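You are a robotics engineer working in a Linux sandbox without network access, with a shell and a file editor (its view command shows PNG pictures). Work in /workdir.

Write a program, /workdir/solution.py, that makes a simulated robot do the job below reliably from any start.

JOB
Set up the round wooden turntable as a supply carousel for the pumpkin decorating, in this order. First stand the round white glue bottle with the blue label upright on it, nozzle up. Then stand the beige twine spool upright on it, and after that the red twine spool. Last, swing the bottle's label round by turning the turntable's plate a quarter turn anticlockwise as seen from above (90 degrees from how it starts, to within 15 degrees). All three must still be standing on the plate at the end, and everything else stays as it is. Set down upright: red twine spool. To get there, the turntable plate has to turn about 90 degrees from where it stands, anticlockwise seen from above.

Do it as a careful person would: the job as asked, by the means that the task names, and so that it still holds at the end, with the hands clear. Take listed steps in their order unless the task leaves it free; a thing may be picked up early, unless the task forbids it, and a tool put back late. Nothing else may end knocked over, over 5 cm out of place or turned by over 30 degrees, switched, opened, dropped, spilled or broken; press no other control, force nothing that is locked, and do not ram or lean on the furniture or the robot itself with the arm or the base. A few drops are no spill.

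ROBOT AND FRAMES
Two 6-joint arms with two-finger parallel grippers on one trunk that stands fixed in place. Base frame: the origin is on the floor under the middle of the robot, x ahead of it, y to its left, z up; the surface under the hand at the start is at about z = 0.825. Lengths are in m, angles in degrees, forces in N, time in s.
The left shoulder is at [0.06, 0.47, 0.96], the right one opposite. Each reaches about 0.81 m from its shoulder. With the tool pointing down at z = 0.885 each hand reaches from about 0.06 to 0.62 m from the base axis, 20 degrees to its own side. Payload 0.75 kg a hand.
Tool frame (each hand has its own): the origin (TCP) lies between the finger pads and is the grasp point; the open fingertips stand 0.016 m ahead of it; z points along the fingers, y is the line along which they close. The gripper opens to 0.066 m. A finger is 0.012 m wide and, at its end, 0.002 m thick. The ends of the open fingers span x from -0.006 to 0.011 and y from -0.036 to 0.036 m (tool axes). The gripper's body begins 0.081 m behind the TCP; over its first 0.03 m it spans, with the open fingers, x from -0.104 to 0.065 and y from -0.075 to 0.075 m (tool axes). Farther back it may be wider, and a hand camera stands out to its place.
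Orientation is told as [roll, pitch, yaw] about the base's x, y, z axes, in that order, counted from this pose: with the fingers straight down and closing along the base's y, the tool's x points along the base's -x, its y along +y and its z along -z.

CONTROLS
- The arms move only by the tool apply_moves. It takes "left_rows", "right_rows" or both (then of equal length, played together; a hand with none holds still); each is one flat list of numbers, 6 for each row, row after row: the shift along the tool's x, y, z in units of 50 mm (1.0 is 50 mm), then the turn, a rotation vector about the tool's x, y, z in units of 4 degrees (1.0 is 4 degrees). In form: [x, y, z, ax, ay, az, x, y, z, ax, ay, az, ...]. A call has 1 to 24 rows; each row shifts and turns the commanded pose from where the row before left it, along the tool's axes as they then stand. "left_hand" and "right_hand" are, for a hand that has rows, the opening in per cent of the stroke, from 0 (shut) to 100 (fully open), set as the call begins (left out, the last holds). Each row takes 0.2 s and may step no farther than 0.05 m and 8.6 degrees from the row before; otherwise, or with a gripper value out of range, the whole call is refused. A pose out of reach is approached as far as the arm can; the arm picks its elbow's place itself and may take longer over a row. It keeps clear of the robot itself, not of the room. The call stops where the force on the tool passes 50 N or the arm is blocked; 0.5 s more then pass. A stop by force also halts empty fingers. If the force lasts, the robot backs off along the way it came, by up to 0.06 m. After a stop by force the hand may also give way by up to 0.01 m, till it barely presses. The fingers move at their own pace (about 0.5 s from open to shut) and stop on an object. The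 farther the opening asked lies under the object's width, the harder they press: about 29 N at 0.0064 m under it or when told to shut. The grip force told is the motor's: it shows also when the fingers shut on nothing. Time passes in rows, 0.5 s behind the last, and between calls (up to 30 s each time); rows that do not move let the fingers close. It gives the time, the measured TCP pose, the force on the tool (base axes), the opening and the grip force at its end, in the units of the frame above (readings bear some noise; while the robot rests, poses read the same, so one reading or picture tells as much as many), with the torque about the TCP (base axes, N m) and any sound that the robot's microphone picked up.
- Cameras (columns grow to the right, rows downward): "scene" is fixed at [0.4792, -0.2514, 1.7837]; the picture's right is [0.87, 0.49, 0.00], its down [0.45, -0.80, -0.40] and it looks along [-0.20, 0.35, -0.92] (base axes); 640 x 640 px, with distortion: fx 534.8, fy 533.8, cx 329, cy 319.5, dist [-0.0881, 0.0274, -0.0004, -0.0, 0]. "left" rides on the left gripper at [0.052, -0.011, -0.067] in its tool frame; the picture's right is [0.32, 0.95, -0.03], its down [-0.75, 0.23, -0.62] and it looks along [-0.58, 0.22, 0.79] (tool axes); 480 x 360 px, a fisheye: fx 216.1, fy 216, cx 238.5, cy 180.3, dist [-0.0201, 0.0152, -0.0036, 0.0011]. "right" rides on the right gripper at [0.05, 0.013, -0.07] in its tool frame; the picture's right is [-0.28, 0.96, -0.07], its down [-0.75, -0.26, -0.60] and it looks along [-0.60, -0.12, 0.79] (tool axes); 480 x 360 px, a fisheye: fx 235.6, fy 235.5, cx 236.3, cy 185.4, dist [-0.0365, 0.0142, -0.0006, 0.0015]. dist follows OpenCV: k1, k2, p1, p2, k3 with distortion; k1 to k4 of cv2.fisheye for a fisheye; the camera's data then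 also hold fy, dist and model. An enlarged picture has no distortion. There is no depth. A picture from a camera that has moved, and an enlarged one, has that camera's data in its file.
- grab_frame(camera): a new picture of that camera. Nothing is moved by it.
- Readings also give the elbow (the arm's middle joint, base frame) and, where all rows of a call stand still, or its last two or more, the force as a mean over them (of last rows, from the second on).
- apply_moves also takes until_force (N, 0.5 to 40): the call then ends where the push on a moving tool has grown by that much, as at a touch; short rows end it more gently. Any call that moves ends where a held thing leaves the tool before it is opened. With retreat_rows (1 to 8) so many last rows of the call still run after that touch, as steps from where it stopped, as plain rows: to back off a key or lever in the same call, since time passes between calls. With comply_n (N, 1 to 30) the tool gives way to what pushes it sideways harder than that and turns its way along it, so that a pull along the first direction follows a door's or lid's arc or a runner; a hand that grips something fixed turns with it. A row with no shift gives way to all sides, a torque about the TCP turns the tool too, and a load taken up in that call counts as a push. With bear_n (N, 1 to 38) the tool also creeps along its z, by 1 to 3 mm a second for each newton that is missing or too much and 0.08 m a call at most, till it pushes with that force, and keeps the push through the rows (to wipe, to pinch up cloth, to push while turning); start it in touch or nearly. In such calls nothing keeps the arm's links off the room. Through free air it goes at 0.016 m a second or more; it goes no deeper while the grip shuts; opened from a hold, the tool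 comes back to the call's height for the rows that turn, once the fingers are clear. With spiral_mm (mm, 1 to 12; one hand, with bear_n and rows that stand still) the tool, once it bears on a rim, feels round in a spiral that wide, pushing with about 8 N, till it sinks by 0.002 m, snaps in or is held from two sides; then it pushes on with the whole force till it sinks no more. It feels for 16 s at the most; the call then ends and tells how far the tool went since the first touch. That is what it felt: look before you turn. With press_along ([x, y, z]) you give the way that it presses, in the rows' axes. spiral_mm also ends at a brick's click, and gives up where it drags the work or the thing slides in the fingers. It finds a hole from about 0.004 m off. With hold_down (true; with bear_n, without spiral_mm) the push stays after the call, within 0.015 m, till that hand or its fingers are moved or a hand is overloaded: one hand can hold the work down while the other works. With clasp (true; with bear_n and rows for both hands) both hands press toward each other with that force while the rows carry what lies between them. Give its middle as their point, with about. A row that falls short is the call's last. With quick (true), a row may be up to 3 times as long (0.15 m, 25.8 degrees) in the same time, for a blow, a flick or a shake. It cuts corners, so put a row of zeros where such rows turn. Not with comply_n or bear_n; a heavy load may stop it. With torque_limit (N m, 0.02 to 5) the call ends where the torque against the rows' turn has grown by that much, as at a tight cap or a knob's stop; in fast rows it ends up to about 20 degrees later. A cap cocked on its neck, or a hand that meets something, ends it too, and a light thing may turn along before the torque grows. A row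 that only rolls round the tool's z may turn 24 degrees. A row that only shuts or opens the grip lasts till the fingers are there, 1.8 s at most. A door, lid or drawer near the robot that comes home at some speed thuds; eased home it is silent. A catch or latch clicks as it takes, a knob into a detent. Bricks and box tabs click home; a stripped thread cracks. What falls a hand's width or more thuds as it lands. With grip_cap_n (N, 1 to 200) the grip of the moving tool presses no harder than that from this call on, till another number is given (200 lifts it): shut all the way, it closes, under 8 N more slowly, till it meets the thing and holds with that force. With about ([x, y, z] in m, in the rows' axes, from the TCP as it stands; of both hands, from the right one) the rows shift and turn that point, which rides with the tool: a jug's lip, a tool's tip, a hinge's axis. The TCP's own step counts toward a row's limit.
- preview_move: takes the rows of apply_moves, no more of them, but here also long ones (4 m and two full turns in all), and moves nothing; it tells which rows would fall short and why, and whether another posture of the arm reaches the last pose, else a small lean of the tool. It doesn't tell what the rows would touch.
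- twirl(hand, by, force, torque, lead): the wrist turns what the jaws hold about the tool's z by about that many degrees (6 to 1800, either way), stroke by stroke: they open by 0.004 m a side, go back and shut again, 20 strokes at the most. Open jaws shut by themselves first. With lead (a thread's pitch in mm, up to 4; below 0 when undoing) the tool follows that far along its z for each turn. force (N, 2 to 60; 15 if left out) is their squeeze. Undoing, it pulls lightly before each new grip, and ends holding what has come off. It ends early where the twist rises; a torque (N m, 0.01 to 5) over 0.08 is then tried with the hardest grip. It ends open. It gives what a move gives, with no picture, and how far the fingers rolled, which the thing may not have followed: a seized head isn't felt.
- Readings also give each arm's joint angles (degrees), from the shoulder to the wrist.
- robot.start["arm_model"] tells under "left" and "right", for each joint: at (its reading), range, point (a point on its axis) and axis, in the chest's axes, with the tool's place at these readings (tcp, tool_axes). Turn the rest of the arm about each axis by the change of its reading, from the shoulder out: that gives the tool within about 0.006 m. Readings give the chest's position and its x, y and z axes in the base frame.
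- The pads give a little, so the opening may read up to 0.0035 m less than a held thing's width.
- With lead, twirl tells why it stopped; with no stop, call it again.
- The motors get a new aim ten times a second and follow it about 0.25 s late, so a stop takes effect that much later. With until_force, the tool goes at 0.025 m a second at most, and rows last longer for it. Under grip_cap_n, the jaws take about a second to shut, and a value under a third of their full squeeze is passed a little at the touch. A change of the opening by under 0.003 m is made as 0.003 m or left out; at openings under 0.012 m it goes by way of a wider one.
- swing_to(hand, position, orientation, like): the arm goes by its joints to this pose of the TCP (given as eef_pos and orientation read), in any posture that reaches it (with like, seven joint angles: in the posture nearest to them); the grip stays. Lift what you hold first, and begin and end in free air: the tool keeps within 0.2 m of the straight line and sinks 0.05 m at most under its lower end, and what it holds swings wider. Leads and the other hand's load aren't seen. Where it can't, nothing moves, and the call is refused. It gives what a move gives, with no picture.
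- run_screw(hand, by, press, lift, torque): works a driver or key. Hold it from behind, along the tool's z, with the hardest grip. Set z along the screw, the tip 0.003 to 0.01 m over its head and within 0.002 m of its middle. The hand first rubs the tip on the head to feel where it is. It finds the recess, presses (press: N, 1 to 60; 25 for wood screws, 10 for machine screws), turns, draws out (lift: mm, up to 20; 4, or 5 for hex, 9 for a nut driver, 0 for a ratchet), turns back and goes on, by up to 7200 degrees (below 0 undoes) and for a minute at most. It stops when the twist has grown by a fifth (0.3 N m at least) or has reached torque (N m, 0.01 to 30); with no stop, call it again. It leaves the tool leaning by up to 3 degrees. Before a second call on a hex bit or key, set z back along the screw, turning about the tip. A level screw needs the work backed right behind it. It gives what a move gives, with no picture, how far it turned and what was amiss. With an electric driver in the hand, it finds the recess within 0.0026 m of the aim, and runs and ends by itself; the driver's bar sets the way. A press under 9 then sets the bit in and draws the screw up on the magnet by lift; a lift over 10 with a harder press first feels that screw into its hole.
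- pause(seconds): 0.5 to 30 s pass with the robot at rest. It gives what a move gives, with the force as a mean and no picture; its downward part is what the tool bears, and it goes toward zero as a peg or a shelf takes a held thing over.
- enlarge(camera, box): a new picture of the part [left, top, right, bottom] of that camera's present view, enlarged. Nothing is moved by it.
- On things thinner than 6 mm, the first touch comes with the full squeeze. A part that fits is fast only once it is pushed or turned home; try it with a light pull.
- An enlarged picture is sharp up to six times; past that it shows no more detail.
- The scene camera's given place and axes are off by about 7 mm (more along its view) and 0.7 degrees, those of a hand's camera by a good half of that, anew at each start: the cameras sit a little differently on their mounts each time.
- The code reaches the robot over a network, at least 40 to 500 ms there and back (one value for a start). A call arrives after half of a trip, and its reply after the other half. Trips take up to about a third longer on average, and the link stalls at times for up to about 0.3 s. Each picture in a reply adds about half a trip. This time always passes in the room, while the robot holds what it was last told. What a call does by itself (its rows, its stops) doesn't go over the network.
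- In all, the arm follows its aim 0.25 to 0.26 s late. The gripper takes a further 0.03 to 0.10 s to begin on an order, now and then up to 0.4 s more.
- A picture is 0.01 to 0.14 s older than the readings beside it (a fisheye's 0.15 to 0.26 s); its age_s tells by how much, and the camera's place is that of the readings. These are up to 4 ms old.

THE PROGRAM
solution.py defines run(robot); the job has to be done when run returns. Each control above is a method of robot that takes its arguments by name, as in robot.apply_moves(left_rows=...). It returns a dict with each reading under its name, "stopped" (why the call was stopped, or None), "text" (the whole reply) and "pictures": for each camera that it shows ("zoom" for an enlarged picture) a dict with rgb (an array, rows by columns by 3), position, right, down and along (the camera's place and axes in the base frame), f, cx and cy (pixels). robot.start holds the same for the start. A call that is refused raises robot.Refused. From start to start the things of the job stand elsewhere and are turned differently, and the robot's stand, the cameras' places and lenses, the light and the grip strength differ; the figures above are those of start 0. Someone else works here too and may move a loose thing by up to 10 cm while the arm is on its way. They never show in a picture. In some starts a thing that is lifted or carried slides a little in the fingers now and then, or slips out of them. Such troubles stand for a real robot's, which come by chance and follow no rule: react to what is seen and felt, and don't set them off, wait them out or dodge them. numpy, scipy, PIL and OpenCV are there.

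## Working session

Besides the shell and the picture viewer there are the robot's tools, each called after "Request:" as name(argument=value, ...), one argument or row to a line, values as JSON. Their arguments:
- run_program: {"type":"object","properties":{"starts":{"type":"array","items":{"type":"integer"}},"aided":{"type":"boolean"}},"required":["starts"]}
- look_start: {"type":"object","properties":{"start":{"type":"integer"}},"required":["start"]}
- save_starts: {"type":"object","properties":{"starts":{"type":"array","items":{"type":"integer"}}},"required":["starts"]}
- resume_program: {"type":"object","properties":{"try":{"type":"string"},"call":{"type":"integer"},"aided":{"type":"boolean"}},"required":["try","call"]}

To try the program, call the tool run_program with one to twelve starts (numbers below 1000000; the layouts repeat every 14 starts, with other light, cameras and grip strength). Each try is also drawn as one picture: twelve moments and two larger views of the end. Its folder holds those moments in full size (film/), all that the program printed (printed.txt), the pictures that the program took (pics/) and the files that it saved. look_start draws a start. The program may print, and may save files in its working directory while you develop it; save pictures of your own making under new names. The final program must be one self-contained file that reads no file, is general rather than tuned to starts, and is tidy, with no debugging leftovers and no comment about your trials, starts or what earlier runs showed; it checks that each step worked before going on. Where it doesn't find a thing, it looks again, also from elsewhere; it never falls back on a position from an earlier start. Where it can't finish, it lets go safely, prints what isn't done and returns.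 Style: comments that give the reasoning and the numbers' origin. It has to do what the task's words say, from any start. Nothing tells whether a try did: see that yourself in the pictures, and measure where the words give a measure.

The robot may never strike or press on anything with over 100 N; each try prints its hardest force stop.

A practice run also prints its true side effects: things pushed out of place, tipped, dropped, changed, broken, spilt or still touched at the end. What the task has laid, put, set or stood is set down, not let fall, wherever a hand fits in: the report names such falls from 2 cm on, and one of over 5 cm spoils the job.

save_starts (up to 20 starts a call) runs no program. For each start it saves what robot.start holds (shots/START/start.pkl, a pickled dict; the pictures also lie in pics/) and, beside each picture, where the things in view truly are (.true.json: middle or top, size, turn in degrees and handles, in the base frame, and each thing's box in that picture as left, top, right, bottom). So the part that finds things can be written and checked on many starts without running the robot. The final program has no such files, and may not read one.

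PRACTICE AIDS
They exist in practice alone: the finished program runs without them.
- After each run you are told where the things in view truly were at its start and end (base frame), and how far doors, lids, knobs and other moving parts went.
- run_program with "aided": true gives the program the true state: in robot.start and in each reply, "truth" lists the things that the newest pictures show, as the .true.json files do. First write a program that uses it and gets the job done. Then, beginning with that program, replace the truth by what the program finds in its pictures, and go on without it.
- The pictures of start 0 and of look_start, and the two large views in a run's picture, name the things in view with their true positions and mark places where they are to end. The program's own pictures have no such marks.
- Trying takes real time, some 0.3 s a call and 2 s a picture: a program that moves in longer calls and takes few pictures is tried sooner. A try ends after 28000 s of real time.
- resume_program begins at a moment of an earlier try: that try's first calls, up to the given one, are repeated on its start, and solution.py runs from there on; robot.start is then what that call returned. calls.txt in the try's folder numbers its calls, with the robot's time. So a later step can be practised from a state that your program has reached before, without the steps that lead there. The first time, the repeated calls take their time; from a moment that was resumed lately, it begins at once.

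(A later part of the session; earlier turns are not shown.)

```bash
cd /workdir && cat parts/80_job*
```

```text
# --------------------------------------------------------------------------------------- the job

class Job:
    """Looks, does the first step that is still open, and looks again, until nothing is left to do."""

    QUARTER, CLOSE_ENOUGH = 90 * DEG, 6 * DEG  # the task allows 15 degrees; the rest is for measuring
    MOST_ROUNDS = 24                           # five are needed when nothing goes wrong
    EMPTY = 0.005                              # shut fingers read more even on the bottle's nozzle

    def __init__(self, robot):
        self.robot = robot
        self.arms = {hand: Arm(robot, hand) for hand in HANDS}
        self.world = World(robot.start, self.arms)
        self.planner = Planner(self.world)
        self.parked = set()
        self.stood = set()      # what a hand has set down upright
        self.turned = 0.0       # the plate's angle since the start
        self.first_view = None  # the picture of the plate that this angle counts from

    def do(self):
        """Tell whether the job got done."""
        for _ in range(self.MOST_ROUNDS):
            try:
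                if self.next_step():
                    return True
            except Setback as setback:
                print(f"Setback: {setback}.")
                self.back_off()
        return False

    def next_step(self):
        """Do one step; return True if a look with the hands clear shows that none is left."""
        missing = self.overview()
        held = [thing for thing in self.world.things if thing.support in HANDS]
        if held:
            self.put_down(held[0])
        elif self.waiting():
            thing = self.waiting()[0]
            if thing in missing:
                raise Setback(f"the {thing.name} is nowhere to be seen")
            self.pick_up(thing)
            self.put_down(thing)
        elif abs(self.QUARTER - self.turned) > self.CLOSE_ENOUGH:
            self.turn_plate(self.QUARTER - self.turned)
        else:
            self.park()
            return True
        return False

    def waiting(self):
        """The things, in their order, that do not stand on the plate as a hand has set them down."""
        return [thing for thing in self.world.things if thing not in self.stood]

    # ---- moving

    def travel(self, arm, joints):
        """Go there by a free way, while the other arm is parked."""
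        self.park([other for other in self.arms.values() if other is not arm])
        self.parked.discard(arm)
        self.swing(arm, joints)

    def swing(self, arm, joints):
        arm.follow(self.planner.route(arm, joints))
        arm.learn(joints)

    def park(self, arms=None):
        for arm in arms or self.arms.values():
            if arm not in self.parked:
                self.swing(arm, self.planner.rest_pose(arm, self.work_place()))
                if not arm.anchored:
                    arm.anchor()
                self.parked.add(arm)

    def line(self, arm, place, axes, within=0.003):
        """Go straight there, at 7.5 cm a second, and make up for what is missing; return what still is."""
        for _ in range(3):
            path = self.planner.through(arm, between(self.world.tool(arm.hand), (place, axes), 0.015, 4 * DEG))
            arm.follow(path)
            missing = place - self.world.tool(arm.hand)[0]
            if norm(missing) > 0.009:  # more than lag: something is in the way
                break
            arm.learn(path[-1])
            if norm(missing) < within:
                break
        return missing

    def shift(self, arm, step):
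        """Move the tool roughly by this step."""
        place, axes = self.world.tool(arm.hand)
        self.line(arm, *self.planner.within_reach(arm, place + step, axes), within=0.015)

    def lower_to_touch(self, arm, depth):
        """Sink in 4 mm steps until the readings stop following.

        Friction drowns a light touch in the force reading, but the arm is a spring of about
        0.7 N/mm: a command 4 to 8 mm under the touch presses with only a few newtons.
        """
        step, (start, axes) = 0.004, self.world.tool(arm.hand)
        heights = [start[2]]
        for sunk in np.arange(step, depth + step, step):
            arm.follow(self.planner.through(arm, [(start - sunk * UP, axes)]))
            heights.append(self.world.tool(arm.hand)[0][2])
            held_back = heights[-1] - (start[2] - sunk)
            if held_back > 2 * step or (held_back > step and heights[-2] - heights[-1] < 0.4 * step):
                return
        raise Setback(f"the {arm.hand} hand felt nothing under it")

    def back_off(self):
        """After a setback, let go of what is not properly held and get into free air."""
        for arm in self.arms.values():
            thing = self.world.held_by(arm.hand)
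            if arm in self.parked:
                continue
            try:
                if thing:
                    arm.set_fingers(0)
                    if arm.width > self.EMPTY:
                        self.shift(arm, 0.03 * UP)
                        continue
                    self.world.release(thing, "table")  # a first place to look for it
                elif self.EMPTY < arm.width < STROKE - 0.003:
                    arm.set_fingers(100)
                place, axes = self.world.tool(arm.hand)
                if place[2] < self.world.height("table") + 0.18:
                    self.shift(arm, 0.02 * UP - 0.06 * axes[:, 2])
                arm.set_fingers(100)
            except Setback as setback:
                print(f"Setback while backing off: {setback}.")

    # ---- looking

    def work_place(self):
        """The plate's middle or, until it is found, the spot that the scene camera looks at."""
        if self.world.plate.support:
            return self.world.plate_top()[0]
        eye, axes = camera_pose(self.robot.start["pictures"]["scene"])
        return eye + axes[:, 2] * (self.world.height("table") - eye[2]) / axes[2, 2]

    def scene_view(self, things=()):
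        """A picture of the scene camera, enlarged to these things if any are given."""
        if not things:
            return self.world.view(self.robot.grab_frame(camera="scene")["pictures"]["scene"])
        whole = View(self.robot.start["pictures"]["scene"])
        corners = np.array(list(itertools.product((-1, 1), (-1, 1), (-0.4, 0.4))))
        places = [self.world.where(thing) for thing in things]
        pixels = self.world.project(whole, np.vstack([middle + max(radius, 0.1) * corners for middle, _, radius, _ in places]))
        size = np.array(whole.image.shape[1::-1])
        side = min(np.ptp(pixels, axis=0).max(), *size)
        corner = np.clip((pixels.min(0) + pixels.max(0) - side) / 2, 0, size - side).astype(int)
        box = [*corner.tolist(), *(corner + int(side)).tolist()]
        return self.world.view(self.robot.enlarge(camera="scene", box=box)["pictures"]["zoom"])

    def hand_view(self, arm):
        arm.call("pause", seconds=0.5)  # a hand's picture is up to 0.26 s old, and the arm settles
        return self.world.view(self.robot.grab_frame(camera=arm.hand)["pictures"][arm.hand], arm.hand)

    def view_of(self, point):
        arm, joints = self.planner.viewpoint(point)
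        self.travel(arm, joints)
        return self.hand_view(arm)

    def observe(self, view, wanted):
        """Refine the estimate; look all over the picture for wanted things that are not where they were."""
        seen = self.world.update(view)
        return seen + [thing for thing in wanted if thing not in seen and self.world.find(view, thing)]

    def views(self, missing):
        """Ever more pictures: from above, where the missing things last were, and all around."""
        world = self.world
        if not world.plate.support:
            yield self.scene_view()
        if world.plate.support:
            yield self.scene_view([thing for thing in missing if thing.support])
            yield self.scene_view()
        for thing in [world.plate] + world.things:
            if thing in missing and (thing.support or thing is world.plate):
                with contextlib.suppress(Setback):
                    yield self.view_of(world.where(thing)[0] if thing.support else self.work_place())
        # 0.25 m from the plate's middle a picture takes in all that lies beside the plate on that side.
        for distance, count in ((0.25, 6), (0.5, 8)):
            for bearing in (0.25 + np.arange(count) / count) * 2 * np.pi:
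                point = self.work_place() + distance * level(bearing)
                with contextlib.suppress(Setback):
                    yield self.view_of(point)

    def overview(self):
        """See where everything is and how far the plate has turned; return what was not found."""
        world = self.world
        self.park()
        missing = [thing for thing in [world.plate] + world.things if thing.support not in HANDS]
        for thing in missing:
            world.loosen(thing, 0.002)
        for view in self.views(missing):
            seen = self.observe(view, missing)
            if world.plate in seen and world.plate in missing and self.measure_turn(view):
                missing.remove(world.plate)
            missing[:] = [thing for thing in missing if thing is world.plate or thing not in seen]
            if not missing:
                break
        self.stood -= {thing for thing in world.things if thing in missing or thing.support != "plate" or thing.lying}
        if world.plate in missing:
            raise Setback("the turntable's plate cannot be made out")
        return missing

    def measure_turn(self, view):
        """Take the plate's angle from its grain; tell whether the picture was good for that."""
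        heading, clear = self.world.grain(view)
        if clear:
            # The first picture is read anew each time, since its camera's pose gets known better.
            self.first_view = self.first_view or view
            self.turned += wrap(heading - self.world.grain(self.first_view)[0] - self.turned, np.pi)
        return clear

    def check_turntable(self, planned):
        """See that the plate's top is still where it was when the arm set out."""
        self.observe(self.scene_view(), [self.world.plate])
        if norm(self.world.plate_top()[0] - planned) > 0.025:
            raise Setback("the turntable has been moved")

    def watch(self, arm, thing):
        """Measure anew, by the hand's camera, the thing that it is about to touch."""
        before = self.world.where(thing)[0]
        self.world.loosen(thing, 0.004)
        if thing not in self.observe(self.hand_view(arm), [thing]):
            raise Setback(f"the {thing.name} is not where it was")
        if norm(self.world.where(thing)[0] - before) > 0.025:
            raise Setback(f"the {thing.name} has been moved")

    def check_hold(self, arm, thing):
        """See that the thing is still in the fingers, and how it has slid or swung in them."""
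        view = self.hand_view(arm)
        if arm.width <= self.EMPTY:
            raise Setback(f"the {thing.name} has slipped out")
        self.world.follow_slide(view, thing)
        self.world.update(view)

    # ---- the steps

    def pick_up(self, thing):
        world = self.world
        # One picture of both the thing and the plate ties the hand's errors and the table's height down.
        self.observe(self.view_of(0.65 * world.where(thing)[0] + 0.35 * world.plate_top()[0]), [thing])
        arm, tcp, tool, opening = self.planner.grip(thing)
        middle, axes, _, _ = world.where(thing)
        way_out = unit(axes[:, 2] * (axes[:, 2] @ tool[:, 2]) - tool[:, 2]) if thing.lying else -tool[:, 2]

        def pose(back):
            middle_now, axes_now, _, _ = world.where(thing)
            change = aligning(axes[:, 2], axes_now[:, 2])
            return self.planner.within_reach(arm, middle_now + change @ (tcp - middle + back * way_out), change @ tool)

        self.travel(arm, world.joints_for(arm.hand, *pose(0.1), np.zeros(6))[0])
        if opening < STROKE:
            arm.set_fingers(100 * opening / STROKE)
        # At 5.5 cm the fingertips are still just short of the thing.
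        for back in (0.055, 0):
            self.watch(arm, thing)
            if self.line(arm, *pose(back)) @ -way_out > 0.007:
                raise Setback(f"the fingers do not get round the {thing.name}")
        self.watch(arm, thing)
        arm.set_fingers(0)
        # Pads and twine give by some millimetres.
        if not -0.014 < arm.width - 2 * world.where(thing)[2] < 0.007:
            raise Setback(f"the fingers missed the {thing.name}")
        world.hold(thing, arm.hand)
        self.shift(arm, 0.08 * UP)

    def put_down(self, thing):
        world, arm = self.world, self.arms[thing.support]
        self.check_hold(arm, thing)
        offset, axis, above = self.planner.spot(arm, thing)
        upright, planned = axis[2] > 0.5, world.plate_top()[0]
        self.travel(arm, above)
        self.check_turntable(planned)
        self.check_hold(arm, thing)
        (tcp, tool), (middle, axes, radius, length) = world.tool(arm.hand), world.where(thing)
        change = aligning(axes[:, 2], axis)
        goal = world.plate_top()[0] + offset + ((length / 2 if upright else radius) + 0.016) * UP
        self.line(arm, goal + change @ (tcp - middle), change @ tool, within=0.004)
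        self.lower_to_touch(arm, 0.045)
        self.check_hold(arm, thing)
        # The bottle, which tips first, stands up again from about 15 degrees.
        if world.where(thing)[1][:, 2] @ axis < np.cos(7 * DEG):
            raise Setback(f"the {thing.name} has swung in the fingers")
        arm.set_fingers(100)
        world.release(thing, "plate")
        if upright:
            self.stood.add(thing)
        self.shift(arm, 0.01 * UP - 0.07 * world.tool(arm.hand)[1][:, 2])

    def turn_plate(self, angle):
        """Press the shut fingertips lightly on the plate near its edge, and lead it round."""
        world = self.world
        arm, bearing, axes, angle = self.planner.stroke(angle)
        planned = world.plate_top()[0]
        above = self.planner.within_reach(arm, self.planner.on_rim(bearing, axes) + 0.07 * UP, axes)
        self.travel(arm, world.joints_for(arm.hand, *above, np.zeros(6))[0])
        self.check_turntable(planned)
        world.update(self.hand_view(arm))
        arm.set_fingers(0)
        self.line(arm, self.planner.on_rim(bearing, axes) + 0.016 * UP, axes, within=0.004)
        self.lower_to_touch(arm, 0.04)
        # The plate does not coast at 15 degrees a second. Its height is taken anew for each part of the
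        # arc, so that the command stays 7 mm (about 5 N) under it.
        parts = int(abs(angle) / (15 * DEG)) + 1
        for part in np.linspace(0, angle, 5 * parts + 1)[1:].reshape(parts, 5):
            places = self.planner.on_rim(bearing + part, axes)
            places[:, 2] = world.tool(arm.hand)[0][2] - 0.007
            arm.follow(self.planner.through(arm, [(place, axes) for place in places]))
            world.spin(angle / parts)
            self.turned += angle / parts
        self.shift(arm, 0.07 * UP)
        arm.set_fingers(100)

    def give_up(self):
        """Put down what is still held, get clear, and tell what is not done."""
        for arm in self.arms.values():
            with contextlib.suppress(Setback):
                if self.world.held_by(arm.hand):
                    self.lower_to_touch(arm, 0.3)
                    arm.set_fingers(100)
                    self.world.release(self.world.held_by(arm.hand), "table")
                    self.back_off()
                self.park([arm])
        for thing in self.waiting():
            print(f"Not done: the {thing.name} has not been seen standing on the turntable.")
        if abs(self.QUARTER - self.turned) > self.CLOSE_ENOUGH:
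            print(f"Not done: the plate is turned by {self.turned / DEG:.0f} of 90 degrees.")


def run(robot):
    job = Job(robot)
    if job.do():
        print(f"Done: all three stand on the plate, which is turned by {job.turned / DEG:.0f} degrees.")
    else:
        job.give_up()
```

```bash
cd /workdir && cat parts/10_base.py parts/20_kin.py parts/30_arm.py parts/40_shapes.py
```

```text
"""Stand the glue bottle and two twine spools on the turntable, then turn its plate a quarter turn.

The readings of the hands are degrees off and no height is known beforehand, so one estimate holds
the table's height, the things' places and sizes, and the errors of the cameras and arms. Every
picture refines it through the outlines of the things. Grips and places are chosen by trying
candidates against the arms' reach and the room around them.
"""
import contextlib
import itertools

import cv2
import numpy as np
from scipy.spatial.transform import Rotation

UP = np.array([0.0, 0.0, 1.0])
DEG = np.pi / 180
TOOL_DOWN = np.diag([-1.0, 1.0, -1.0])  # the tool's axes at orientation [0, 0, 0]
STROKE = 0.066                          # the gripper's full opening
TIP = 0.016                             # the fingertips stand this far ahead of the TCP
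TIP_CORNER = 0.008                      # and their corner on the camera's side this far along x
HANDS = ("left", "right")


class Setback(Exception):
    """A step did not work; it may be tried again after a new look."""


def norm(v):
    return np.linalg.norm(v, axis=-1)


def unit(v):
    return v / np.maximum(norm(v), 1e-12)[..., None]


def dot(a, b):
    return np.sum(a * b, axis=-1)


def wrap(angle, period=2 * np.pi):
    return (angle + period / 2) % period - period / 2


def level(heading):
    """The level unit vector(s) with this heading."""
    return np.stack([np.cos(heading), np.sin(heading), np.zeros_like(heading)], axis=-1)


def heading_of(v):
    return np.arctan2(v[..., 1], v[..., 0])


def turn(vector):
    """The rotation matrix (or a stack of them) for rotation vectors."""
    return Rotation.from_rotvec(vector).as_matrix()


def turn_vector(matrix):
    return Rotation.from_matrix(matrix).as_rotvec()


def aligning(a, b):
    """The least rotation that takes the direction a to b."""
    return turn(unit(np.cross(a, b)) * np.arccos(np.clip(a @ b, -1, 1)))


def about(axis, angles):
    """A stack of rotations about one coordinate axis (0, 1 or 2)."""
    i, j = (axis + 1) % 3, (axis + 2) % 3
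    out = np.zeros(np.shape(angles) + (3, 3))
    out[..., axis, axis] = 1
    out[..., i, i] = out[..., j, j] = np.cos(angles)
    out[..., j, i] = np.sin(angles)
    out[..., i, j] = -out[..., j, i]
    return out


def apply(matrices, vectors):
    return np.einsum("...ij,...j->...i", matrices, vectors)


def inverse(matrices):
    return np.swapaxes(matrices, -1, -2)


def grid(*values):
    """All combinations of the values, as one flat array for each."""
    return [column.ravel() for column in np.meshgrid(*values, indexing="ij")]


def leaning(heading, tilt):
    """The axes of a tool whose fingers point down and, by `tilt`, toward the heading."""
    return about(2, heading) @ about(1, -tilt) @ TOOL_DOWN


# ------------------------------------------------------------------------------------ kinematics

class Chain:
    """One arm's joints: waist, shoulder, elbow and a wrist of three axes that meet in a point."""

    USED = [0, 1, 3, 4, 5, 6]  # the third of the seven readings is a fixed joint
    FLANGE = np.array([[0.0, 0, 1], [0, 1, 0], [-1, 0, 0]])  # the tool's z lies along the last link

    def __init__(self, model, chest):
        points = np.array(model["point"]) + chest
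        self.shoulder = points[1]
        self.upper = norm(points[3] - points[1])
        self.fore = norm(points[5] - points[3])
        self.last = norm(np.array(model["tcp"]) + chest - points[5])
        self.range = np.array(model["range"])[self.USED] * DEG
        # The left arm mirrors the right one: its waist and rolls count the other way.
        side = np.sign(model["axis"][0][2])
        self.signs = np.array([side, 1, 1, side, 1, side])
        # The upper arm is cranked: it leans forward by this much at a shoulder reading of zero.
        upper = points[3] - points[1]
        ahead = level(side * model["at"][0] * DEG)
        self.crank = np.arctan2(upper @ ahead, upper[2]) - model["at"][1] * DEG

    def frames(self, joints):
        """The axes of the six links, and the places of elbow, wrist and TCP."""
        q = np.moveaxis(joints * self.signs, -1, 0)
        angles = [q[0], q[1] + self.crank - np.pi / 2, q[2] - self.crank, q[3], q[4], q[5]]
        steps = [about(axis, angle) for axis, angle in zip((2, 1, 1, 0, 1, 0), angles)]
        links = list(itertools.accumulate(steps, np.matmul))
        elbow = self.shoulder + self.upper * links[1][..., 0]
        wrist = elbow + self.fore * links[2][..., 0]
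        return links, elbow, wrist, wrist + self.last * links[5][..., 0]

    def pose(self, joints):
        links, _, _, tcp = self.frames(joints)
        return tcp, links[5] @ self.FLANGE

    def solve(self, place, axes, near, offsets=0.0):
        """Joints for poses (elbow up) and the angle left to the nearest limit (below 0: no reach).

        Of the wrist's two ways to a pose it takes the one nearer to `near`. `offsets` is what the
        joints truly have beyond their readings.
        """
        wrist = place - self.last * axes[..., 2] - self.shoulder
        span = norm(wrist)
        cosine = (span ** 2 - self.upper ** 2 - self.fore ** 2) / (2 * self.upper * self.fore)
        bend = np.arccos(np.clip(cosine, -1, 1))
        rise = np.arcsin(wrist[..., 2] / span) + np.arctan2(
            self.fore * np.sin(bend), self.upper + self.fore * np.cos(bend))
        waist = heading_of(wrist)
        rest = inverse(about(2, waist) @ about(1, bend - rise)) @ axes @ self.FLANGE.T
        ways = []
        for sign in (1, -1):
            roll = np.arctan2(sign * rest[..., 1, 0], -sign * rest[..., 2, 0])
            pitch = sign * np.arccos(np.clip(rest[..., 0, 0], -1, 1))
            end = inverse(about(0, roll) @ about(1, pitch)) @ rest
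            ways.append(self.signs * np.stack(
                [waist, np.pi / 2 - rise - self.crank, bend + self.crank, roll, pitch,
                 np.arctan2(end[..., 2, 1], end[..., 1, 1])], axis=-1) - offsets)
        spare = [np.minimum(q - self.range[:, 0], self.range[:, 1] - q).min(-1) for q in ways]
        cost = [np.abs(q - near)[..., [3, 5]].sum(-1) + 100 * (s < 0) for q, s in zip(ways, spare)]
        first = cost[0] <= cost[1]
        # A straight elbow is a limit as well: 1 cm of stretch that is left counts as 0.1 rad.
        spare = np.minimum(np.where(first, *spare), (self.upper + self.fore - 0.002 - span) / 0.1)
        return np.where(first[..., None], *ways), spare


# ---------------------------------------------------------------------------------------- motion

class Arm:
    """Moves one arm so that its readings arrive where they are wanted, in spite of soft joints."""

    ROW_SHIFT, ROW_TURN = 0.05, 4 * DEG            # the units of a row
    LAGGING = np.array([1, 1, 1, 0, 1, 0], bool)   # the two rolls bear no weight and hardly lag

    def __init__(self, robot, hand):
        self.robot, self.hand = robot, hand
        self.chain = Chain(robot.start["arm_model"][hand], np.array(robot.start["chest position"]))
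        self.trim = np.zeros((2, 6))  # what the lag had beyond the rule, counting down and up
        self.way = np.zeros(6, int)   # 1 where a joint last counted up
        self.note(robot.start)
        self.aim = self.joints        # the commanded joints; only a guess until they are anchored
        self.anchored = False

    def note(self, reply):
        self.joints = np.array(reply[self.hand + "_joint angles"])[Chain.USED] * DEG
        self.width = reply[self.hand + "_gripper_width"]
        if reply["stopped"]:
            self.aim, self.anchored = self.joints + self.lag(self.joints), False
            raise Setback(f"the {self.hand} arm stopped: {reply['stopped']}")

    def call(self, control, **arguments):
        try:
            self.note(getattr(self.robot, control)(**arguments))
        except self.robot.Refused as refusal:
            raise Setback(f"the {self.hand} arm's move was refused: {refusal}") from refusal

    def lag(self, joints):
        """How far each joint stays behind its command, for the way that it last went.

        The figures (degrees) are command less reading for this kind of arm. Friction and sag add
        up when a joint lifts, and at the shoulder both grow with the links' levers.
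        """
        links, elbow, wrist, tcp = self.chain.frames(joints)
        levers = np.diff([self.chain.shoulder, elbow, wrist, tcp], axis=0) @ links[0][:, 0]
        load = levers @ [5.0, 2.3, 1.4]
        rule = np.array([[-0.15, -0.9 - load, -0.9, 0, -0.35, 0],
                         [0.15, 0.2 - 0.38 * load, 0.1, 0, 0.2, 0]]) * DEG
        return (rule + self.trim)[self.way, np.arange(6)]

    def aim_for(self, joints, before):
        """The command that brings the joints there from `before`."""
        moving = np.abs(joints - before) > 0.03 * DEG
        self.way = np.where(moving, joints > before, self.way).astype(int)
        return joints + self.lag(joints)

    def learn(self, wanted):
        """After a move through free air, about half of what is missing is lag; the rest is chance."""
        index = self.way, np.arange(6)
        missing = np.where(self.LAGGING & self.anchored, wanted - self.joints, 0)
        # Near full stretch the joints can be degrees off with the tool in place; that part is left out.
        place = self.chain.pose(self.joints)[0]
        levers = (self.chain.pose(self.joints + 1e-5 * np.diag(self.LAGGING))[0] - place) / 1e-5
        missing = levers @ np.linalg.solve(levers.T @ levers + 0.1 ** 2 * np.eye(3), missing @ levers)
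        self.trim[index] = np.clip(self.trim[index] + 0.6 * missing, -1.5 * DEG, 1.5 * DEG)

    def anchor(self):
        """Rows count from the last command, which no reading tells; a swing on the spot sets it."""
        aim = self.joints + self.lag(self.joints)
        place, axes = self.chain.pose(aim)
        # Roll is taken from what yaw and pitch leave, which stays exact for a level tool too.
        turned = axes @ TOOL_DOWN
        yaw = heading_of(turned[:, 0])
        pitch = np.arctan2(-turned[2, 0], np.hypot(*turned[:2, 0]))
        rest = (about(2, yaw) @ about(1, pitch)).T @ turned
        orientation = np.array([np.arctan2(rest[2, 1], rest[1, 1]), pitch, yaw]) / DEG
        self.call("swing_to", hand=self.hand, position=place.tolist(),
                  orientation=orientation.tolist(), like=np.insert(aim / DEG, 2, 0).tolist())
        self.aim, self.anchored = aim, True

    def follow(self, path):
        """Pass through these joint angles, one set a row."""
        before, aim, rows = self.joints, self.aim, []
        for joints in path:
            last, aim, before = aim, self.aim_for(joints, before), joints
            # A joint that reverses makes the command jump, which may take more than one row.
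            steps = [self.chain.pose(last)]
            steps += between(steps[0], self.chain.pose(aim), 0.045, 8 * DEG)
            rows += [[*((p1 - p0) @ a0 / self.ROW_SHIFT), *(turn_vector(a0.T @ a1) / self.ROW_TURN)]
                     for (p0, a0), (p1, a1) in zip(steps, steps[1:])]
        for first in range(0, len(rows), 24):
            self.call("apply_moves", **{self.hand + "_rows": np.ravel(rows[first:first + 24]).tolist()})
        self.aim = aim

    def set_fingers(self, percent):
        """Move the fingers only; three still rows cover their 0.5 s stroke and a late start."""
        self.call("apply_moves", **{self.hand + "_rows": [0] * 18, self.hand + "_hand": percent})


def between(start, end, shift, angle):
    """Poses on the straight way after `start` up to `end`, at most this shift and angle apart."""
    (p0, a0), (p1, a1) = start, end
    whole = turn_vector(a1 @ a0.T)
    count = int(max(norm(p1 - p0) / shift, norm(whole) / angle)) + 1
    return [(p0 + s * (p1 - p0), turn(s * whole) @ a0) for s in np.arange(1, count + 1) / count]


# ---------------------------------------------------------------------------------------- shapes

def finger_balls(opening):
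    """The two fingers as balls (x, y, z, radius in tool axes): wedges that grow behind the tips."""
    balls = []
    for back in (0.003, 0.012, 0.024, 0.038, 0.056, 0.076):
        thick, wide = 0.0015 + 0.125 * back, 0.006 + 0.3 * back
        for side, across in itertools.product((-1, 1), (-1, 0, 1)):
            balls.append([0.002 + across * (wide - thick), side * (opening / 2 + thick), TIP - back, thick])
    return np.array(balls)


# The rest of a hand: the rail (0.15 m wide, from 0.081 m behind the TCP), the camera on the +x
# side, the bracket on the -x side, and the wrist.
HAND_BALLS = np.array(
    [[x, y, -0.1, 0.021] for x in (-0.016, 0.016) for y in np.linspace(-0.058, 0.058, 5)]
    + [[0.051, y, -0.077, 0.016] for y in (-0.013, 0.013)]
    + [[-0.055, 0, -0.12, 0.022], [-0.088, 0, -0.112, 0.031], [0, 0, -0.14, 0.04], [0, 0, -0.19, 0.04]])


def posed(balls, place, axes):
    """Balls given in a frame, seen from outside it; the frame may be a stack of frames."""
    centres = place[..., None, :] + balls[..., :3] @ inverse(axes)
    return np.concatenate([centres, np.broadcast_to(balls[..., 3:], centres.shape[:-1] + (1,))], axis=-1)


def arm_balls(chain, joints):
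    """The hand (without fingers), forearm and upper arm as balls in the base frame."""
    links, elbow, _, tcp = chain.frames(joints)
    link = np.array([[along, 0, 0, 0.042] for along in np.linspace(0.06, 0.3, 5)])
    return np.concatenate([posed(HAND_BALLS, tcp, links[5] @ Chain.FLANGE), posed(link, elbow, links[2]),
                           posed(link, chain.shoulder, links[1])], axis=-2)


class Thing:
    """A round thing. Its own frame has the origin at its middle, z toward its top and x to its label.

    radius and slender (length over radius) are (typical value, spread): first guesses that the
    pictures replace. profile lists the corners of its side from the foot up, as shares of its radius
    and length; patches are the label's blue fields (from, to, degrees from, to).
    """

    def __init__(self, name, colour, radius, slender, profile, patches=(), pedestal=0.0):
        self.name, self.colour, self.guess = name, colour, np.transpose([radius, slender])
        self.profile = np.array([(0, 0), *profile, (0, profile[-1][1])]) - [0, 0.5]
        self.patches, self.pedestal = patches, pedestal
        self.support = None  # "table", "plate" or the hand that holds it; None while it is lost
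        self.lying = False
        self.roll_spread = (15 if patches else 0.1) * DEG  # only a label makes the roll matter

    def outline(self, eye, radius, length):
        """The silhouette seen from `eye` (a stack of places, in the thing's frame)."""
        steps = np.diff(self.profile, axis=0) * [1, self.guess[0, 1]]
        slopes = np.arctan2(-steps[:, 0], steps[:, 1])  # how far each face's normal rises
        for (width, height), below, above in zip(self.profile[1:], slopes, slopes[1:]):
            if above > below:
                # A corner is on the silhouette where just one of its two faces is in view.
                count = 72 if self.pedestal else int(20 * width)
                out = level(np.arange(count) * 2 * np.pi / count)
                points = out * width * radius + height * length * UP
                faces = [np.cos(slope) * out + np.sin(slope) * UP for slope in (below, above)]
                shown = (dot(eye - points, faces[0]) > 0) != (dot(eye - points, faces[1]) > 0)
                yield points, np.cross(UP, out), faces[0] + faces[1], shown
        for low, high, slope, step in zip(self.profile, self.profile[1:], slopes, steps):
            width, height = np.linspace(low, high, int(2.4 * step[1]) + 2)[1:-1].T[..., None]
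            # A face is on it along the two lines where the sight grazes it.
            grazing = low[0] * radius[..., 0] + np.tan(slope) * (low[1] * length[..., 0] - eye[..., 2])
            grazing /= norm(eye[..., :2])
            for side in (-1, 1) if len(width) else ():
                out = level(heading_of(eye) + side * np.arccos(np.clip(grazing, -1, 1)))
                yield (out * width * radius + height * length * UP, np.cos(slope) * UP - np.sin(slope) * out,
                       out, np.abs(grazing) < 1)

    def label(self, eye, radius, length):
        """The borders of the blue fields, where they face `eye`."""
        for low, high, first, last in self.patches:
            arc = level(np.linspace(first, last, int((last - first) / 17) + 2)[1:-1] * DEG)
            shares = np.linspace(low, high, int(20 * (high - low)) + 3)[1:-1, None]
            borders = [(arc, share, np.cross(UP, arc), facing * UP) for share, facing in ((low, -1), (high, 1))]
            borders += [(level(angle * DEG), shares, UP, level((angle + facing * 90) * DEG))
                        for angle, facing in ((first, -1), (last, 1))]
            for out, share, tangent, outward in borders:
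                points = out * radius + (share - 0.5) * length * UP
                yield points, tangent, outward, dot(unit(eye - points), out) > 0.2

    def core(self, eye, radius, length):
        """The mouth of a spool's core. It tells a standing spool from one that lies along the sight."""
        out, facing = level(np.arange(8) * 45 * DEG), np.sign(eye[..., 2:])
        points = 0.3 * out * radius + facing * length / 2 * UP
        yield points, np.cross(UP, out), out, (facing * unit(eye - points))[..., 2] > 0.35

    def edges(self, eye, radius, length):
        """For each kind of edge: the colour inside it, its points, their normals and their weights.

        A point weighs nothing where it does not show, and little where the edge runs along the sight.
        """
        eye, radius, length = eye[:, None], radius[:, None, None], length[:, None, None]
        marks = [] if self.pedestal else [(self.label, "ink") if self.patches else (self.core, "hole")]
        for kind, colour in [(self.outline, self.colour)] + marks:
            pieces = []
            for points, tangent, outward, shown in kind(eye, radius, length):
                normals = np.cross(tangent, unit(points - eye))
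                normals *= np.sign(dot(normals, outward))[..., None]
                pieces.append((np.broadcast_to(points, normals.shape), unit(normals),
                               shown * norm(normals)))
            yield colour, *(np.concatenate(part, axis=1) for part in zip(*pieces))

    def cylinders(self, radius, length):
        """Cylinders (from, to, radius) that take it in: one for the body, and one for a cap."""
        shoulder = self.profile[self.profile[:, 0] > 0.7, 1].max()
        cap = self.profile[self.profile[:, 1] > shoulder]
        yield -length / 2, shoulder * length, radius
        if len(cap):
            yield shoulder * length, cap[-1, 1] * length, cap[:, 0].max() * radius

    def balls(self, radius, length):
        """The thing as balls in its own frame, with small ones for the corner round its foot."""
        balls = [[*(0.75 * radius * level(angle) + (0.25 * radius - length / 2) * UP), 0.25 * radius]
                 for angle in np.arange(6) * 60 * DEG]
        for low, high, width in self.cylinders(radius, length):
            balls += [[0, 0, height, width] for height in np.linspace(low + width, high - width, 4)]
        return np.array(balls)


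def behind_cylinder(eye, sights, radius, length):
    """Whether a cylinder round the z axis cuts the sights (vectors from `eye`) short."""
    square = np.maximum(dot(sights[..., :2], sights[..., :2]), 1e-12)
    nearest = -dot(eye[..., :2], sights[..., :2]) / square
    half = np.sqrt(np.maximum(nearest ** 2 - (dot(eye[..., :2], eye[..., :2]) - radius ** 2) / square, 0))
    ends = [(side * length / 2 - eye[..., 2]) / (sights[..., 2] + 1e-12) for side in (-1, 1)]
    enter, leave = np.maximum(nearest - half, np.minimum(*ends)), np.minimum(nearest + half, np.maximum(*ends))
    return np.maximum(enter, 0) < np.minimum(leave, 1)


def things_of_the_job():
    """The plate, then the things in the order in which they go on it; proportions are from pictures."""
    spool = [(0.88, 0), (1, 0.04), (1, 0.96), (0.88, 1)]
    bottle = [(0.85, 0), (1, 0.025), (1, 0.755), (0.85, 0.8), (0.58, 0.825), (0.58, 0.905), (0.25, 0.905), (0.17, 1.035)]
    label = [(0.11, 0.169, -60, 60), (0.436, 0.673, -60, 60), (0.58, 0.645, 77, 160), (0.58, 0.645, -160, -77)]
    return [Thing("turntable", "wood", (0.16, 0.025), (0.118, 0.004), [(1, 0), (1, 1)], pedestal=0.136),
            Thing("glue bottle", "pale", (0.023, 0.002), (6.6, 0.08), bottle, label),
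            Thing("beige spool", "beige", (0.023, 0.002), (4.1, 0.25), spool),
            Thing("red spool", "red", (0.023, 0.002), (4.1, 0.25), spool)]
```

```bash
cd /workdir && cat parts/50_view.py parts/70_plan.py
```

```text
# -------------------------------------------------------------------------------------- pictures

def ramp(value, zero, one):
    return np.clip((value - zero) / (one - zero), 0, 1)


def band(value, zero, one, still_one, zero_again):
    return ramp(value, zero, one) * ramp(value, zero_again, still_one)


class View:
    """One picture with its lens, and maps (0 to 1) of what each pixel's colour could belong to."""

    def __init__(self, picture, arm=None):
        self.camera = arm.hand if arm else "scene"
        self.joints = arm.joints if arm else None
        self.place, self.axes = camera_pose(picture)
        self.fisheye = picture.get("model") == "fisheye"
        self.f = picture["f"]
        self.scale = np.array([self.f, picture.get("fy", self.f)])
        self.middle = np.array([picture["cx"], picture["cy"]])
        # Both lens models come down to a table of the image radius by the angle off the axis
        # (the tangential terms are far under a pixel).
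        k = picture.get("dist", np.zeros(5))
        self.angles = np.linspace(0, (95 if self.fisheye else 55) * DEG, 400)
        plain = self.angles if self.fisheye else np.tan(self.angles)
        self.radii = plain * np.polyval([*k[3::-1], 1] if self.fisheye else [k[4], k[1], k[0], 1], plain ** 2)
        self.image, self.maps = self.colours(picture["rgb"])
        self.maps["open"] = np.ones(self.image.shape[:2], np.float32)
        if self.fisheye:  # black outside its image circle
            black = cv2.morphologyEx(np.uint8(picture["rgb"].max(2) < 10), cv2.MORPH_OPEN, np.ones((5, 5)))
            self.maps["open"] -= cv2.dilate(black, np.ones((9, 9)))

    @staticmethod
    def colours(rgb):
        """Colours count relative to the table's white paper, which takes out light and colour cast."""
        image = cv2.GaussianBlur(rgb.astype(np.float32), (0, 0), 0.8)
        unclipped = image[image.max(2) < 250]
        # Nothing large has as much blue in it as the paper; where that is overexposed, the fringes of the
        # shadows on it are left. The bottle has up to a fifth more, so a small sample is widened, but not
        # by what is as warm as wood.
        blue, warmth = unclipped[:, 2], unclipped[:, 0] / (unclipped[:, 2] + 1)
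        top = np.percentile(blue, 99.5)
        least = np.clip(np.percentile(image[..., 2], 93), 0.78 * top, 0.9 * top)
        white = np.median(unclipped[(blue >= least) & (warmth < 1.2 * np.median(warmth[blue > 0.9 * top]))], axis=0)
        # A clipped channel is taken to be as strong as the strongest.
        image = np.where(image < 250, image / white, (image / white).max(2, keepdims=True))
        red, green, blue = cv2.split(cv2.GaussianBlur(image, (0, 0), 0.7))
        warm = (red - blue) / (red + blue + 0.05)
        hue = (green - blue) / np.maximum(red - blue, 0.01)  # 0 for red, 0.5 for orange, 1 for yellow
        tint = 0.05 * ramp(green, 0.88, 0.75)                # what the wood's glow adds in the shade
        maps = {"warm": warm,
                "wood": band(hue, 0.3, 0.42, 1.3, 1.6) * band(warm, 0.04, 0.1, 0.4, 0.48)
                * np.maximum(ramp(green, 0.55, 0.7), ramp(warm, 0.15, 0.2)),
                "beige": band(hue, 0.12, 0.22, 0.52, 0.64) * band(warm, 0.03, 0.06, 0.17 + tint, 0.24 + tint)
                * band(green, 0.07, 0.14, 0.74, 0.87),
                "red": ramp(warm, 0.2, 0.35) * ramp(hue, 0.34, 0.25),
                "blue": ramp(warm, -0.1, -0.2) * ramp((blue - green) / (blue + 0.05), 0.12, 0.25)}
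        maps["pale"] = np.maximum(ramp(warm - tint, 0.09, 0.05) * ramp(blue, 0.25, 0.4), maps["blue"])
        maps["ink"] = ramp((blue - green) / (blue + 0.05), -0.06, 0.02)  # the label's blue in any light
        return image, {name: values.astype(np.float32) for name, values in maps.items()}

    def pixels(self, points):
        """Where points given in the camera's axes show."""
        off = np.maximum(np.hypot(points[..., 0], points[..., 1]), 1e-9)
        radius = np.interp(np.arctan2(off, points[..., 2]), self.angles, self.radii, right=10.0)
        return points[..., :2] * (radius / off)[..., None] * self.scale + self.middle

    def rays(self, pixels):
        """The directions, in the camera's axes, in which pixels look."""
        flat = (pixels - self.middle) / self.scale
        angle = np.interp(norm(flat), self.radii, self.angles)[..., None]
        return np.concatenate([unit(flat) * np.sin(angle), np.cos(angle)], axis=-1)

    def sample(self, name, pixels):
        """A map (or with None the picture) at a two-dimensional array of pixels; 0 outside."""
        return cv2.remap(self.maps[name] if name else self.image, pixels.astype(np.float32), None, cv2.INTER_LINEAR)

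    def fits(self, kind, inner, outer):
        """How well (1 at best) pixels inside and outside of an edge look like this kind of edge."""
        inside, outside = self.sample(None, inner), self.sample(None, outer)
        if kind == "pale":  # white on white: any change of shade will do, but no blue outside
            change = np.abs(inside - outside).max(-1)
            return self.sample(kind, inner) * ramp(change, 0.01, 0.07) - 2 * self.sample("blue", outer)
        # Paper, wood and both twines are light in the red channel.
        darker = ramp(inside[..., 0] / (outside[..., 0] + 0.01), 0.9, 0.65)
        if kind == "hole":
            return darker
        if kind == "ink":
            return darker * self.sample(kind, inner)
        # Wood in the shade passes for beige, but it is lighter than the twine beside it; paper in the
        # wood's glow passes for wood, but it is cooler.
        cooler = ramp(self.sample("warm", inner) - self.sample("warm", outer), 0.04, 0.08)
        unlike = {"beige": darker, "wood": cooler}.get(kind, 0)
        return self.sample(kind, inner) - self.sample(kind, outer) * (1 - unlike)

    def cover(self, balls):
        """Mark as hidden what lies behind the hull of these balls (camera's axes)."""
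        ahead = unit(balls[:, :3])
        across = unit(np.cross(ahead, [0.0, 1.0, 0.0]))
        rim = np.concatenate([balls[:, :3] + balls[:, 3:] * apply(turn(angle * ahead), across)
                              for angle in np.arange(8) * 45 * DEG])
        rim = rim[unit(rim)[:, 2] > np.cos(self.angles[-1])]
        if len(rim) > 2:
            cv2.fillConvexPoly(self.maps["open"], cv2.convexHull(np.int32(self.pixels(rim).round())), 0)

    def fingertip(self, expected, side):
        """The pixel of an open finger's top inner corner, if it stands against a light ground."""
        left, top = np.int32(expected) - 30  # a mount that is 12 mm off shifts it by about 30 px
        window = self.image[max(top, 0):top + 75, max(left, 0):left + 60].max(2)
        dark, light = np.percentile(window, [10, 90])
        if min(left, top) < 0 or light < 2.2 * dark:
            return None
        _, labels = cv2.connectedComponents(np.uint8(window < (dark + light) / 2))
        rows, columns = np.nonzero(labels == np.bincount(labels[labels > 0]).argmax())
        # A finger ends in a point; anything dark that joins it makes the top blunt or cuts it off.
        if rows.min() < 3 or np.sum(rows < rows.min() + 6) > 150:
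            return None
        columns = columns[rows <= rows.min() + 1]
        return np.array([left + (columns.max() if side < 0 else columns.min()), top + rows.min()], float)


def camera_pose(picture):
    u, _, vt = np.linalg.svd(np.transpose([picture["right"], picture["down"], picture["along"]]))
    return np.array(picture["position"]), u @ vt


# -------------------------------------------------------------------------------------- planning

def tight(margin, ample):
    """A cost for a margin: 0 where it is ample, 1 where it is used up, endless beyond."""
    return np.where(margin < 0, np.inf, ramp(margin, ample, 0) ** 2)


class Planner:
    """Chooses poses and paths by trying many against the arms' reach and the room around them."""

    CLUTTER = 0.04                        # the sprigs and rosettes that lie about are no higher
    DECK = np.array([0.14, 0.21, -0.12])  # the front corner of the robot's own deck, from a shoulder

    def __init__(self, world):
        self.world, self.arms = world, list(world.arms.values())

    # ---- how good a posture is

    def room(self, arm, balls, floor, ignored, spin):
        """The least gap from each set of balls to anything else, with the plate turned on by `spin`."""
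        world, centres = self.world, balls[..., :3]
        mirrored = np.stack([centres[..., 0], np.abs(centres[..., 1]), centres[..., 2]], axis=-1)
        gaps = [centres[..., 2] - world.height("table") - floor,
                (mirrored - np.abs(arm.chain.shoulder) - self.DECK).max(-1)]
        other = self.arms[1 - self.arms.index(arm)]
        gaps += [norm(centres - ball[:3]) - 0.09 for ball in arm_balls(other.chain, other.joints)[2::4]]
        for thing in [world.plate] + world.things:
            if thing.support not in ("table", "plate") or thing in ignored:
                continue
            middle, axes, radius, length = world.where(thing)
            points = centres
            if thing.support == "plate":
                top = world.plate_top()[0]
                points = top + (centres - top) @ about(2, spin)
            points = (points - middle) @ axes
            for low, high, width in thing.cylinders(radius, length):
                out = np.hypot(points[..., 0], points[..., 1]) - width
                along = np.maximum(points[..., 2] - high, low - points[..., 2])
                gaps.append(np.where((out > 0) & (along > 0), np.hypot(out, along), np.maximum(out, along)))
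        return (np.min(gaps, axis=0) - balls[..., 3]).min(-1)

    def gaps(self, arm, joints, ends, floor=0.0, gone=(), touched=(), spin=0.0):
        """The room round the arm and hand, and that round `ends` (fingers and load, in tool axes)."""
        place, axes = self.world.tool(arm.hand, joints)
        body = np.concatenate([posed(HAND_BALLS, place, axes), arm_balls(arm.chain, joints)[..., len(HAND_BALLS):, :]], axis=-2)
        return (self.room(arm, body, self.CLUTTER, gone, spin),
                self.room(arm, posed(ends, place, axes), floor, (*gone, *touched), spin))

    def ends(self, opening, thing=None, in_hand=None):
        """The fingers and what they hold, as balls in tool axes."""
        if thing is None:
            return finger_balls(opening)
        _, _, radius, length = self.world.where(thing)
        return np.vstack([finger_balls(opening), posed(thing.balls(radius, length), *(in_hand or self.world.in_hand(thing)))])

    def rate(self, arm, place, axes, ends, spin=0.0, **scene):
        """Joints for a stack of poses, and a cost that grows near limits and obstacles."""
        joints, spare = self.world.joints_for(arm.hand, place, axes, np.zeros(6))
        # A straight wrist turns its two rolls wildly for small moves, and far rolls make long swings.
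        cost = 2 * tight(spare, 15 * DEG) + tight(np.abs(joints[:, 4]), 25 * DEG) + joints ** 2 @ [0, 0, 0, 0.3, 0, 0.1]
        able = spare >= 0
        if able.any():
            body, tips = self.gaps(arm, joints[able], ends, spin=np.broadcast_to(spin, able.shape)[able], **scene)
            # The fingers are wedges and the things are round, so 2 mm of overlap only nudges a thing.
            cost[able] += 3 * tight(body, 0.035) + 4 * tight(tips + 0.002, 0.014)
        return joints, cost

    # ---- poses

    def rest_pose(self, arm, work):
        """Drawn in and turned aside from the scene camera's sight of the work."""
        heading = np.array([-25, 25]) * DEG
        place = arm.chain.shoulder + 0.24 * level(heading) + 0.14 * UP
        joints, _ = self.world.joints_for(arm.hand, place, leaning(heading, 0.0), np.zeros(6))
        return joints[norm(place - work).argmax()]

    def viewpoint(self, point):
        """An arm and its joints for a good look at the point."""
        options = []
        for arm in self.arms:
            tilt, distance = grid(np.arange(-10, 61, 10) * DEG, [0.22, 0.27, 0.32])
            axes = leaning(heading_of(point - arm.chain.shoulder), tilt)
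            # The free part of the picture, above the fingers, looks this far off the tool's z.
            place = point - distance[:, None] * (axes @ [-0.14, 0, 1])
            joints, cost = self.rate(arm, place, axes, self.ends(STROKE) + [0, 0, 0, 0.03], floor=0.12)
            options += [(c, arm, q) for c, q in zip(cost + tilt ** 2 + 2 * distance, joints)]
        return self.cheapest(options, "no hand can look there")

    def grip(self, thing):
        """An arm, its tool's pose and its opening for a grip in which the thing can be stood on the plate.

        Where there is none, any grip will do: the thing is then laid on the plate and gripped anew.
        """
        middle, axes, radius, _ = self.world.where(thing)
        options = []
        # 2 mm short of the axis, the fingertips stay off the table beside a thing that lies. One that
        # lies crosswise far out is reached only at a slant, and so by a narrower and shallower grip.
        for opening, short in ((STROKE, 0.002), (2 * radius + 0.012, 0.007), (2 * radius + 0.01, 0.013)):
            for cost, arm, tcp, tool in sorted(self.grips(thing, opening, short), key=lambda grip: grip[0]):
                if cost < min([np.inf] + [option[0] for option in options]):
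                    cost += min(20, self.spots(arm, thing, (-tcp @ tool * [1, 0, 1], tool.T), lying=False)[0])
                    options.append((cost, arm, middle + axes @ tcp, axes @ tool, min(opening, STROKE)))
            if options:
                break
        return self.cheapest(options, f"no hand can grip the {thing.name}")

    def grips(self, thing, opening, short):
        """The best way round the thing for each arm, tilt and height: cost, arm, and pose in its frame."""
        middle, axes, _, length = self.world.where(thing)
        # Gripped a little over its middle, a thing hangs upright of itself and may slide far before it
        # is lost. A spool is gripped from half above, which keeps the hand off the sprigs.
        best_height, best_tilt = 0.03, (70 if thing.patches else 30) * DEG
        round_it, aside = grid(np.arange(0, 360, 5 if thing.lying else 10) * DEG, [0, -0.003, 0.003])
        for arm, tilt, height in itertools.product(self.arms, np.arange(10, 151, 5) * DEG, (-0.07, 0, 0.07, 0.14)):
            tool = leaning(round_it, tilt)
            tcp = (best_height + height) * length * UP - short * tool[..., 2] + aside[:, None] * tool[..., 1]
            _, cost = self.rate(arm, middle + tcp @ axes.T, axes @ tool, self.ends(opening))
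            cost += (tilt - best_tilt) ** 2 + 4 * abs(height) + 60 * np.abs(aside)
            n = cost.argmin()
            yield cost[n], arm, tcp[n], tool[n]

    def spots(self, arm, thing, in_hand, lying):
        """The best way to put a held thing on the plate: cost, offset from its middle, axis, joints above."""
        top, plate_radius = self.world.plate_top()
        _, _, radius, length = self.world.where(thing)
        bearing, share, yaw = grid(np.arange(0, 360, 15) * DEG, [0.52, 0.35], np.arange(0, 360, 12) * DEG)
        offset = (share * plate_radius)[:, None] * level(bearing)
        if lying:  # with the side up that faces the hand
            axes = World.ON_ITS_SIDE @ about(0, yaw) @ about(2, -heading_of(-in_hand[1][2]))
        else:
            axes = about(2, yaw)
        tool = axes @ in_hand[1].T
        tcp = top + offset + (radius if lying else length / 2) * UP - tool @ in_hand[0]
        ends, scene = self.ends(STROKE, thing, in_hand), {"gone": [thing], "touched": [self.world.plate]}
        _, cost = self.rate(arm, tcp, tool, ends, **scene)
        above, cost_above = self.rate(arm, tcp + 0.05 * UP, tool, ends, **scene)
        _, cost_leaving = self.rate(arm, tcp - 0.06 * tool[..., 2], tool, self.ends(STROKE), **scene)
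        cost += 0.3 * cost_above + 0.3 * np.minimum(cost_leaving, 10)
        if lying:  # it has to lie so that a hand can take it at a slant from its top
            again = World.ON_ITS_SIDE @ about(0, yaw) @ leaning(np.pi, 55 * DEG)
            cost += np.min([self.rate(each, top + offset + radius * UP, again, self.ends(STROKE), **scene)[1]
                            for each in self.arms], axis=0) + 5 * share
        else:
            # The first goes to the far side, out of the arms' way; the others follow at thirds of the round.
            first = [heading_of(self.world.where(other)[0] - top) for other in self.world.things
                     if other.support == "plate" and other is not thing]
            shoulders = np.clip(top, *np.sort([each.chain.shoulder for each in self.arms], axis=0))
            cost += 1 - np.cos(3 * (bearing - first[0]) if first else bearing - heading_of(top - shoulders))
            cost += 6 * (0.52 - share)
        n = cost.argmin()
        return cost[n], offset[n], axes[n, :, 2], above[n]

    def spot(self, arm, thing):
        """Where and how to put down what the arm holds: upright if that can be done in this grip."""
        standing = self.spots(arm, thing, self.world.in_hand(thing), lying=False)
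        option = standing if standing[0] < np.inf else self.spots(arm, thing, self.world.in_hand(thing), lying=True)
        return self.cheapest([option], f"the {thing.name} cannot be brought onto the plate")

    def on_rim(self, bearing, axes):
        """The TCP that puts the leaning fingertips' lower corner on the plate, well inside its edge."""
        top, radius = self.world.plate_top()
        return top + (radius - 0.032) * level(bearing) - axes @ [TIP_CORNER, 0, TIP]

    def stroke(self, angle):
        """An arm, a bearing on the plate, the tool's axes, and as much of the angle as goes in one stroke."""
        options = []
        for arm, part in itertools.product(self.arms, (1, 0.5)):
            bearing, tilt, roll = grid(np.arange(0, 360, 10) * DEG, np.array([8, 20, 35]) * DEG, np.array([0, -45, 45]) * DEG)
            halfway = self.on_rim(bearing + part * angle / 2, TOOL_DOWN)
            axes = leaning(heading_of(halfway - arm.chain.shoulder), tilt) @ about(2, roll)
            costs = [self.rate(arm, self.on_rim(bearing + spin, axes), axes, self.ends(0) + [0, 0, 0, 0.02],
                               spin=spin, floor=-0.02, touched=[self.world.plate])[1]
                     for spin in np.linspace(0, part * angle, 7)]
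            cost = np.max(costs, axis=0) + (tilt - 20 * DEG) ** 2 + 2 * (1 - part)
            n = cost.argmin()
            options.append((cost[n], arm, bearing[n], axes[n], part * angle))
        return self.cheapest(options, "no hand can turn the plate")

    @staticmethod
    def cheapest(options, complaint):
        cost, *choice = min(options, key=lambda option: option[0], default=[np.inf])
        if cost == np.inf:
            raise Setback(complaint)
        return choice

    def within_reach(self, arm, place, axes):
        """The pose, with the tool leaning outward by as little as it takes to reach that place."""
        hinge = np.cross(level(heading_of(place - arm.chain.shoulder)), UP)
        leant = turn(np.arange(0, 41, 2)[:, None] * DEG * hinge) @ axes
        _, spare = self.world.joints_for(arm.hand, place, leant, arm.joints)
        return place, leant[np.minimum(spare, 3 * DEG).argmax()]

    # ---- paths

    def through(self, arm, poses):
        """The joints for one pose after another."""
        path = [arm.joints]
        for place, axes in poses:
            joints, spare = self.world.joints_for(arm.hand, place, axes, path[-1])
            if spare < -1 * DEG:
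                raise Setback(f"the {arm.hand} arm cannot reach that far")
            path.append(joints)
        return path[1:]

    def route(self, arm, goal):
        """A path joint by joint, with the shoulder raised by just as much as keeps all clear.

        It stays low, so that what is carried is never far above the table.
        """
        steps = np.arange(int(np.abs(goal - arm.joints).max() / (4 * DEG)) + 2)
        lifts = np.outer(np.arange(0, 31, 2) * DEG, [0, 1, 0, 0, 0, 0])[:, None]
        joints = np.maximum(np.linspace(arm.joints, goal, len(steps)) - lifts, arm.chain.range[:, 0])
        ends = self.ends(arm.width, self.world.held_by(arm.hand))
        gap, places = np.minimum(*self.gaps(arm, joints, ends, floor=self.CLUTTER)), arm.chain.pose(joints)[0]
        # 4 cm cover the tool's trailing; near its ends a path cannot have more room than they have.
        wanted = np.minimum(*(gap[0, end] + 0.2 * norm(places - places[0, end]) for end in (0, -1)))
        needed = np.maximum(np.minimum(wanted, 0.04) - gap, 0).argmin(0)
        # The shoulder rises and sinks by one lift a row; what is left at the ends it does on the spot.
        needed = (needed - np.abs(steps - steps[:, None])).max(1)
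        cells = [(lift, 0) for lift in range(needed[0])] + list(zip(needed, steps))
        cells += [(lift, -1) for lift in reversed(range(needed[-1]))]
        if min(gap[cell] for cell in cells) < min(0.005, *(gap[0, [0, -1]] - 0.002)):
            raise Setback(f"the {arm.hand} arm has no free way")
        return [joints[cell] for cell in cells[1:]]
```

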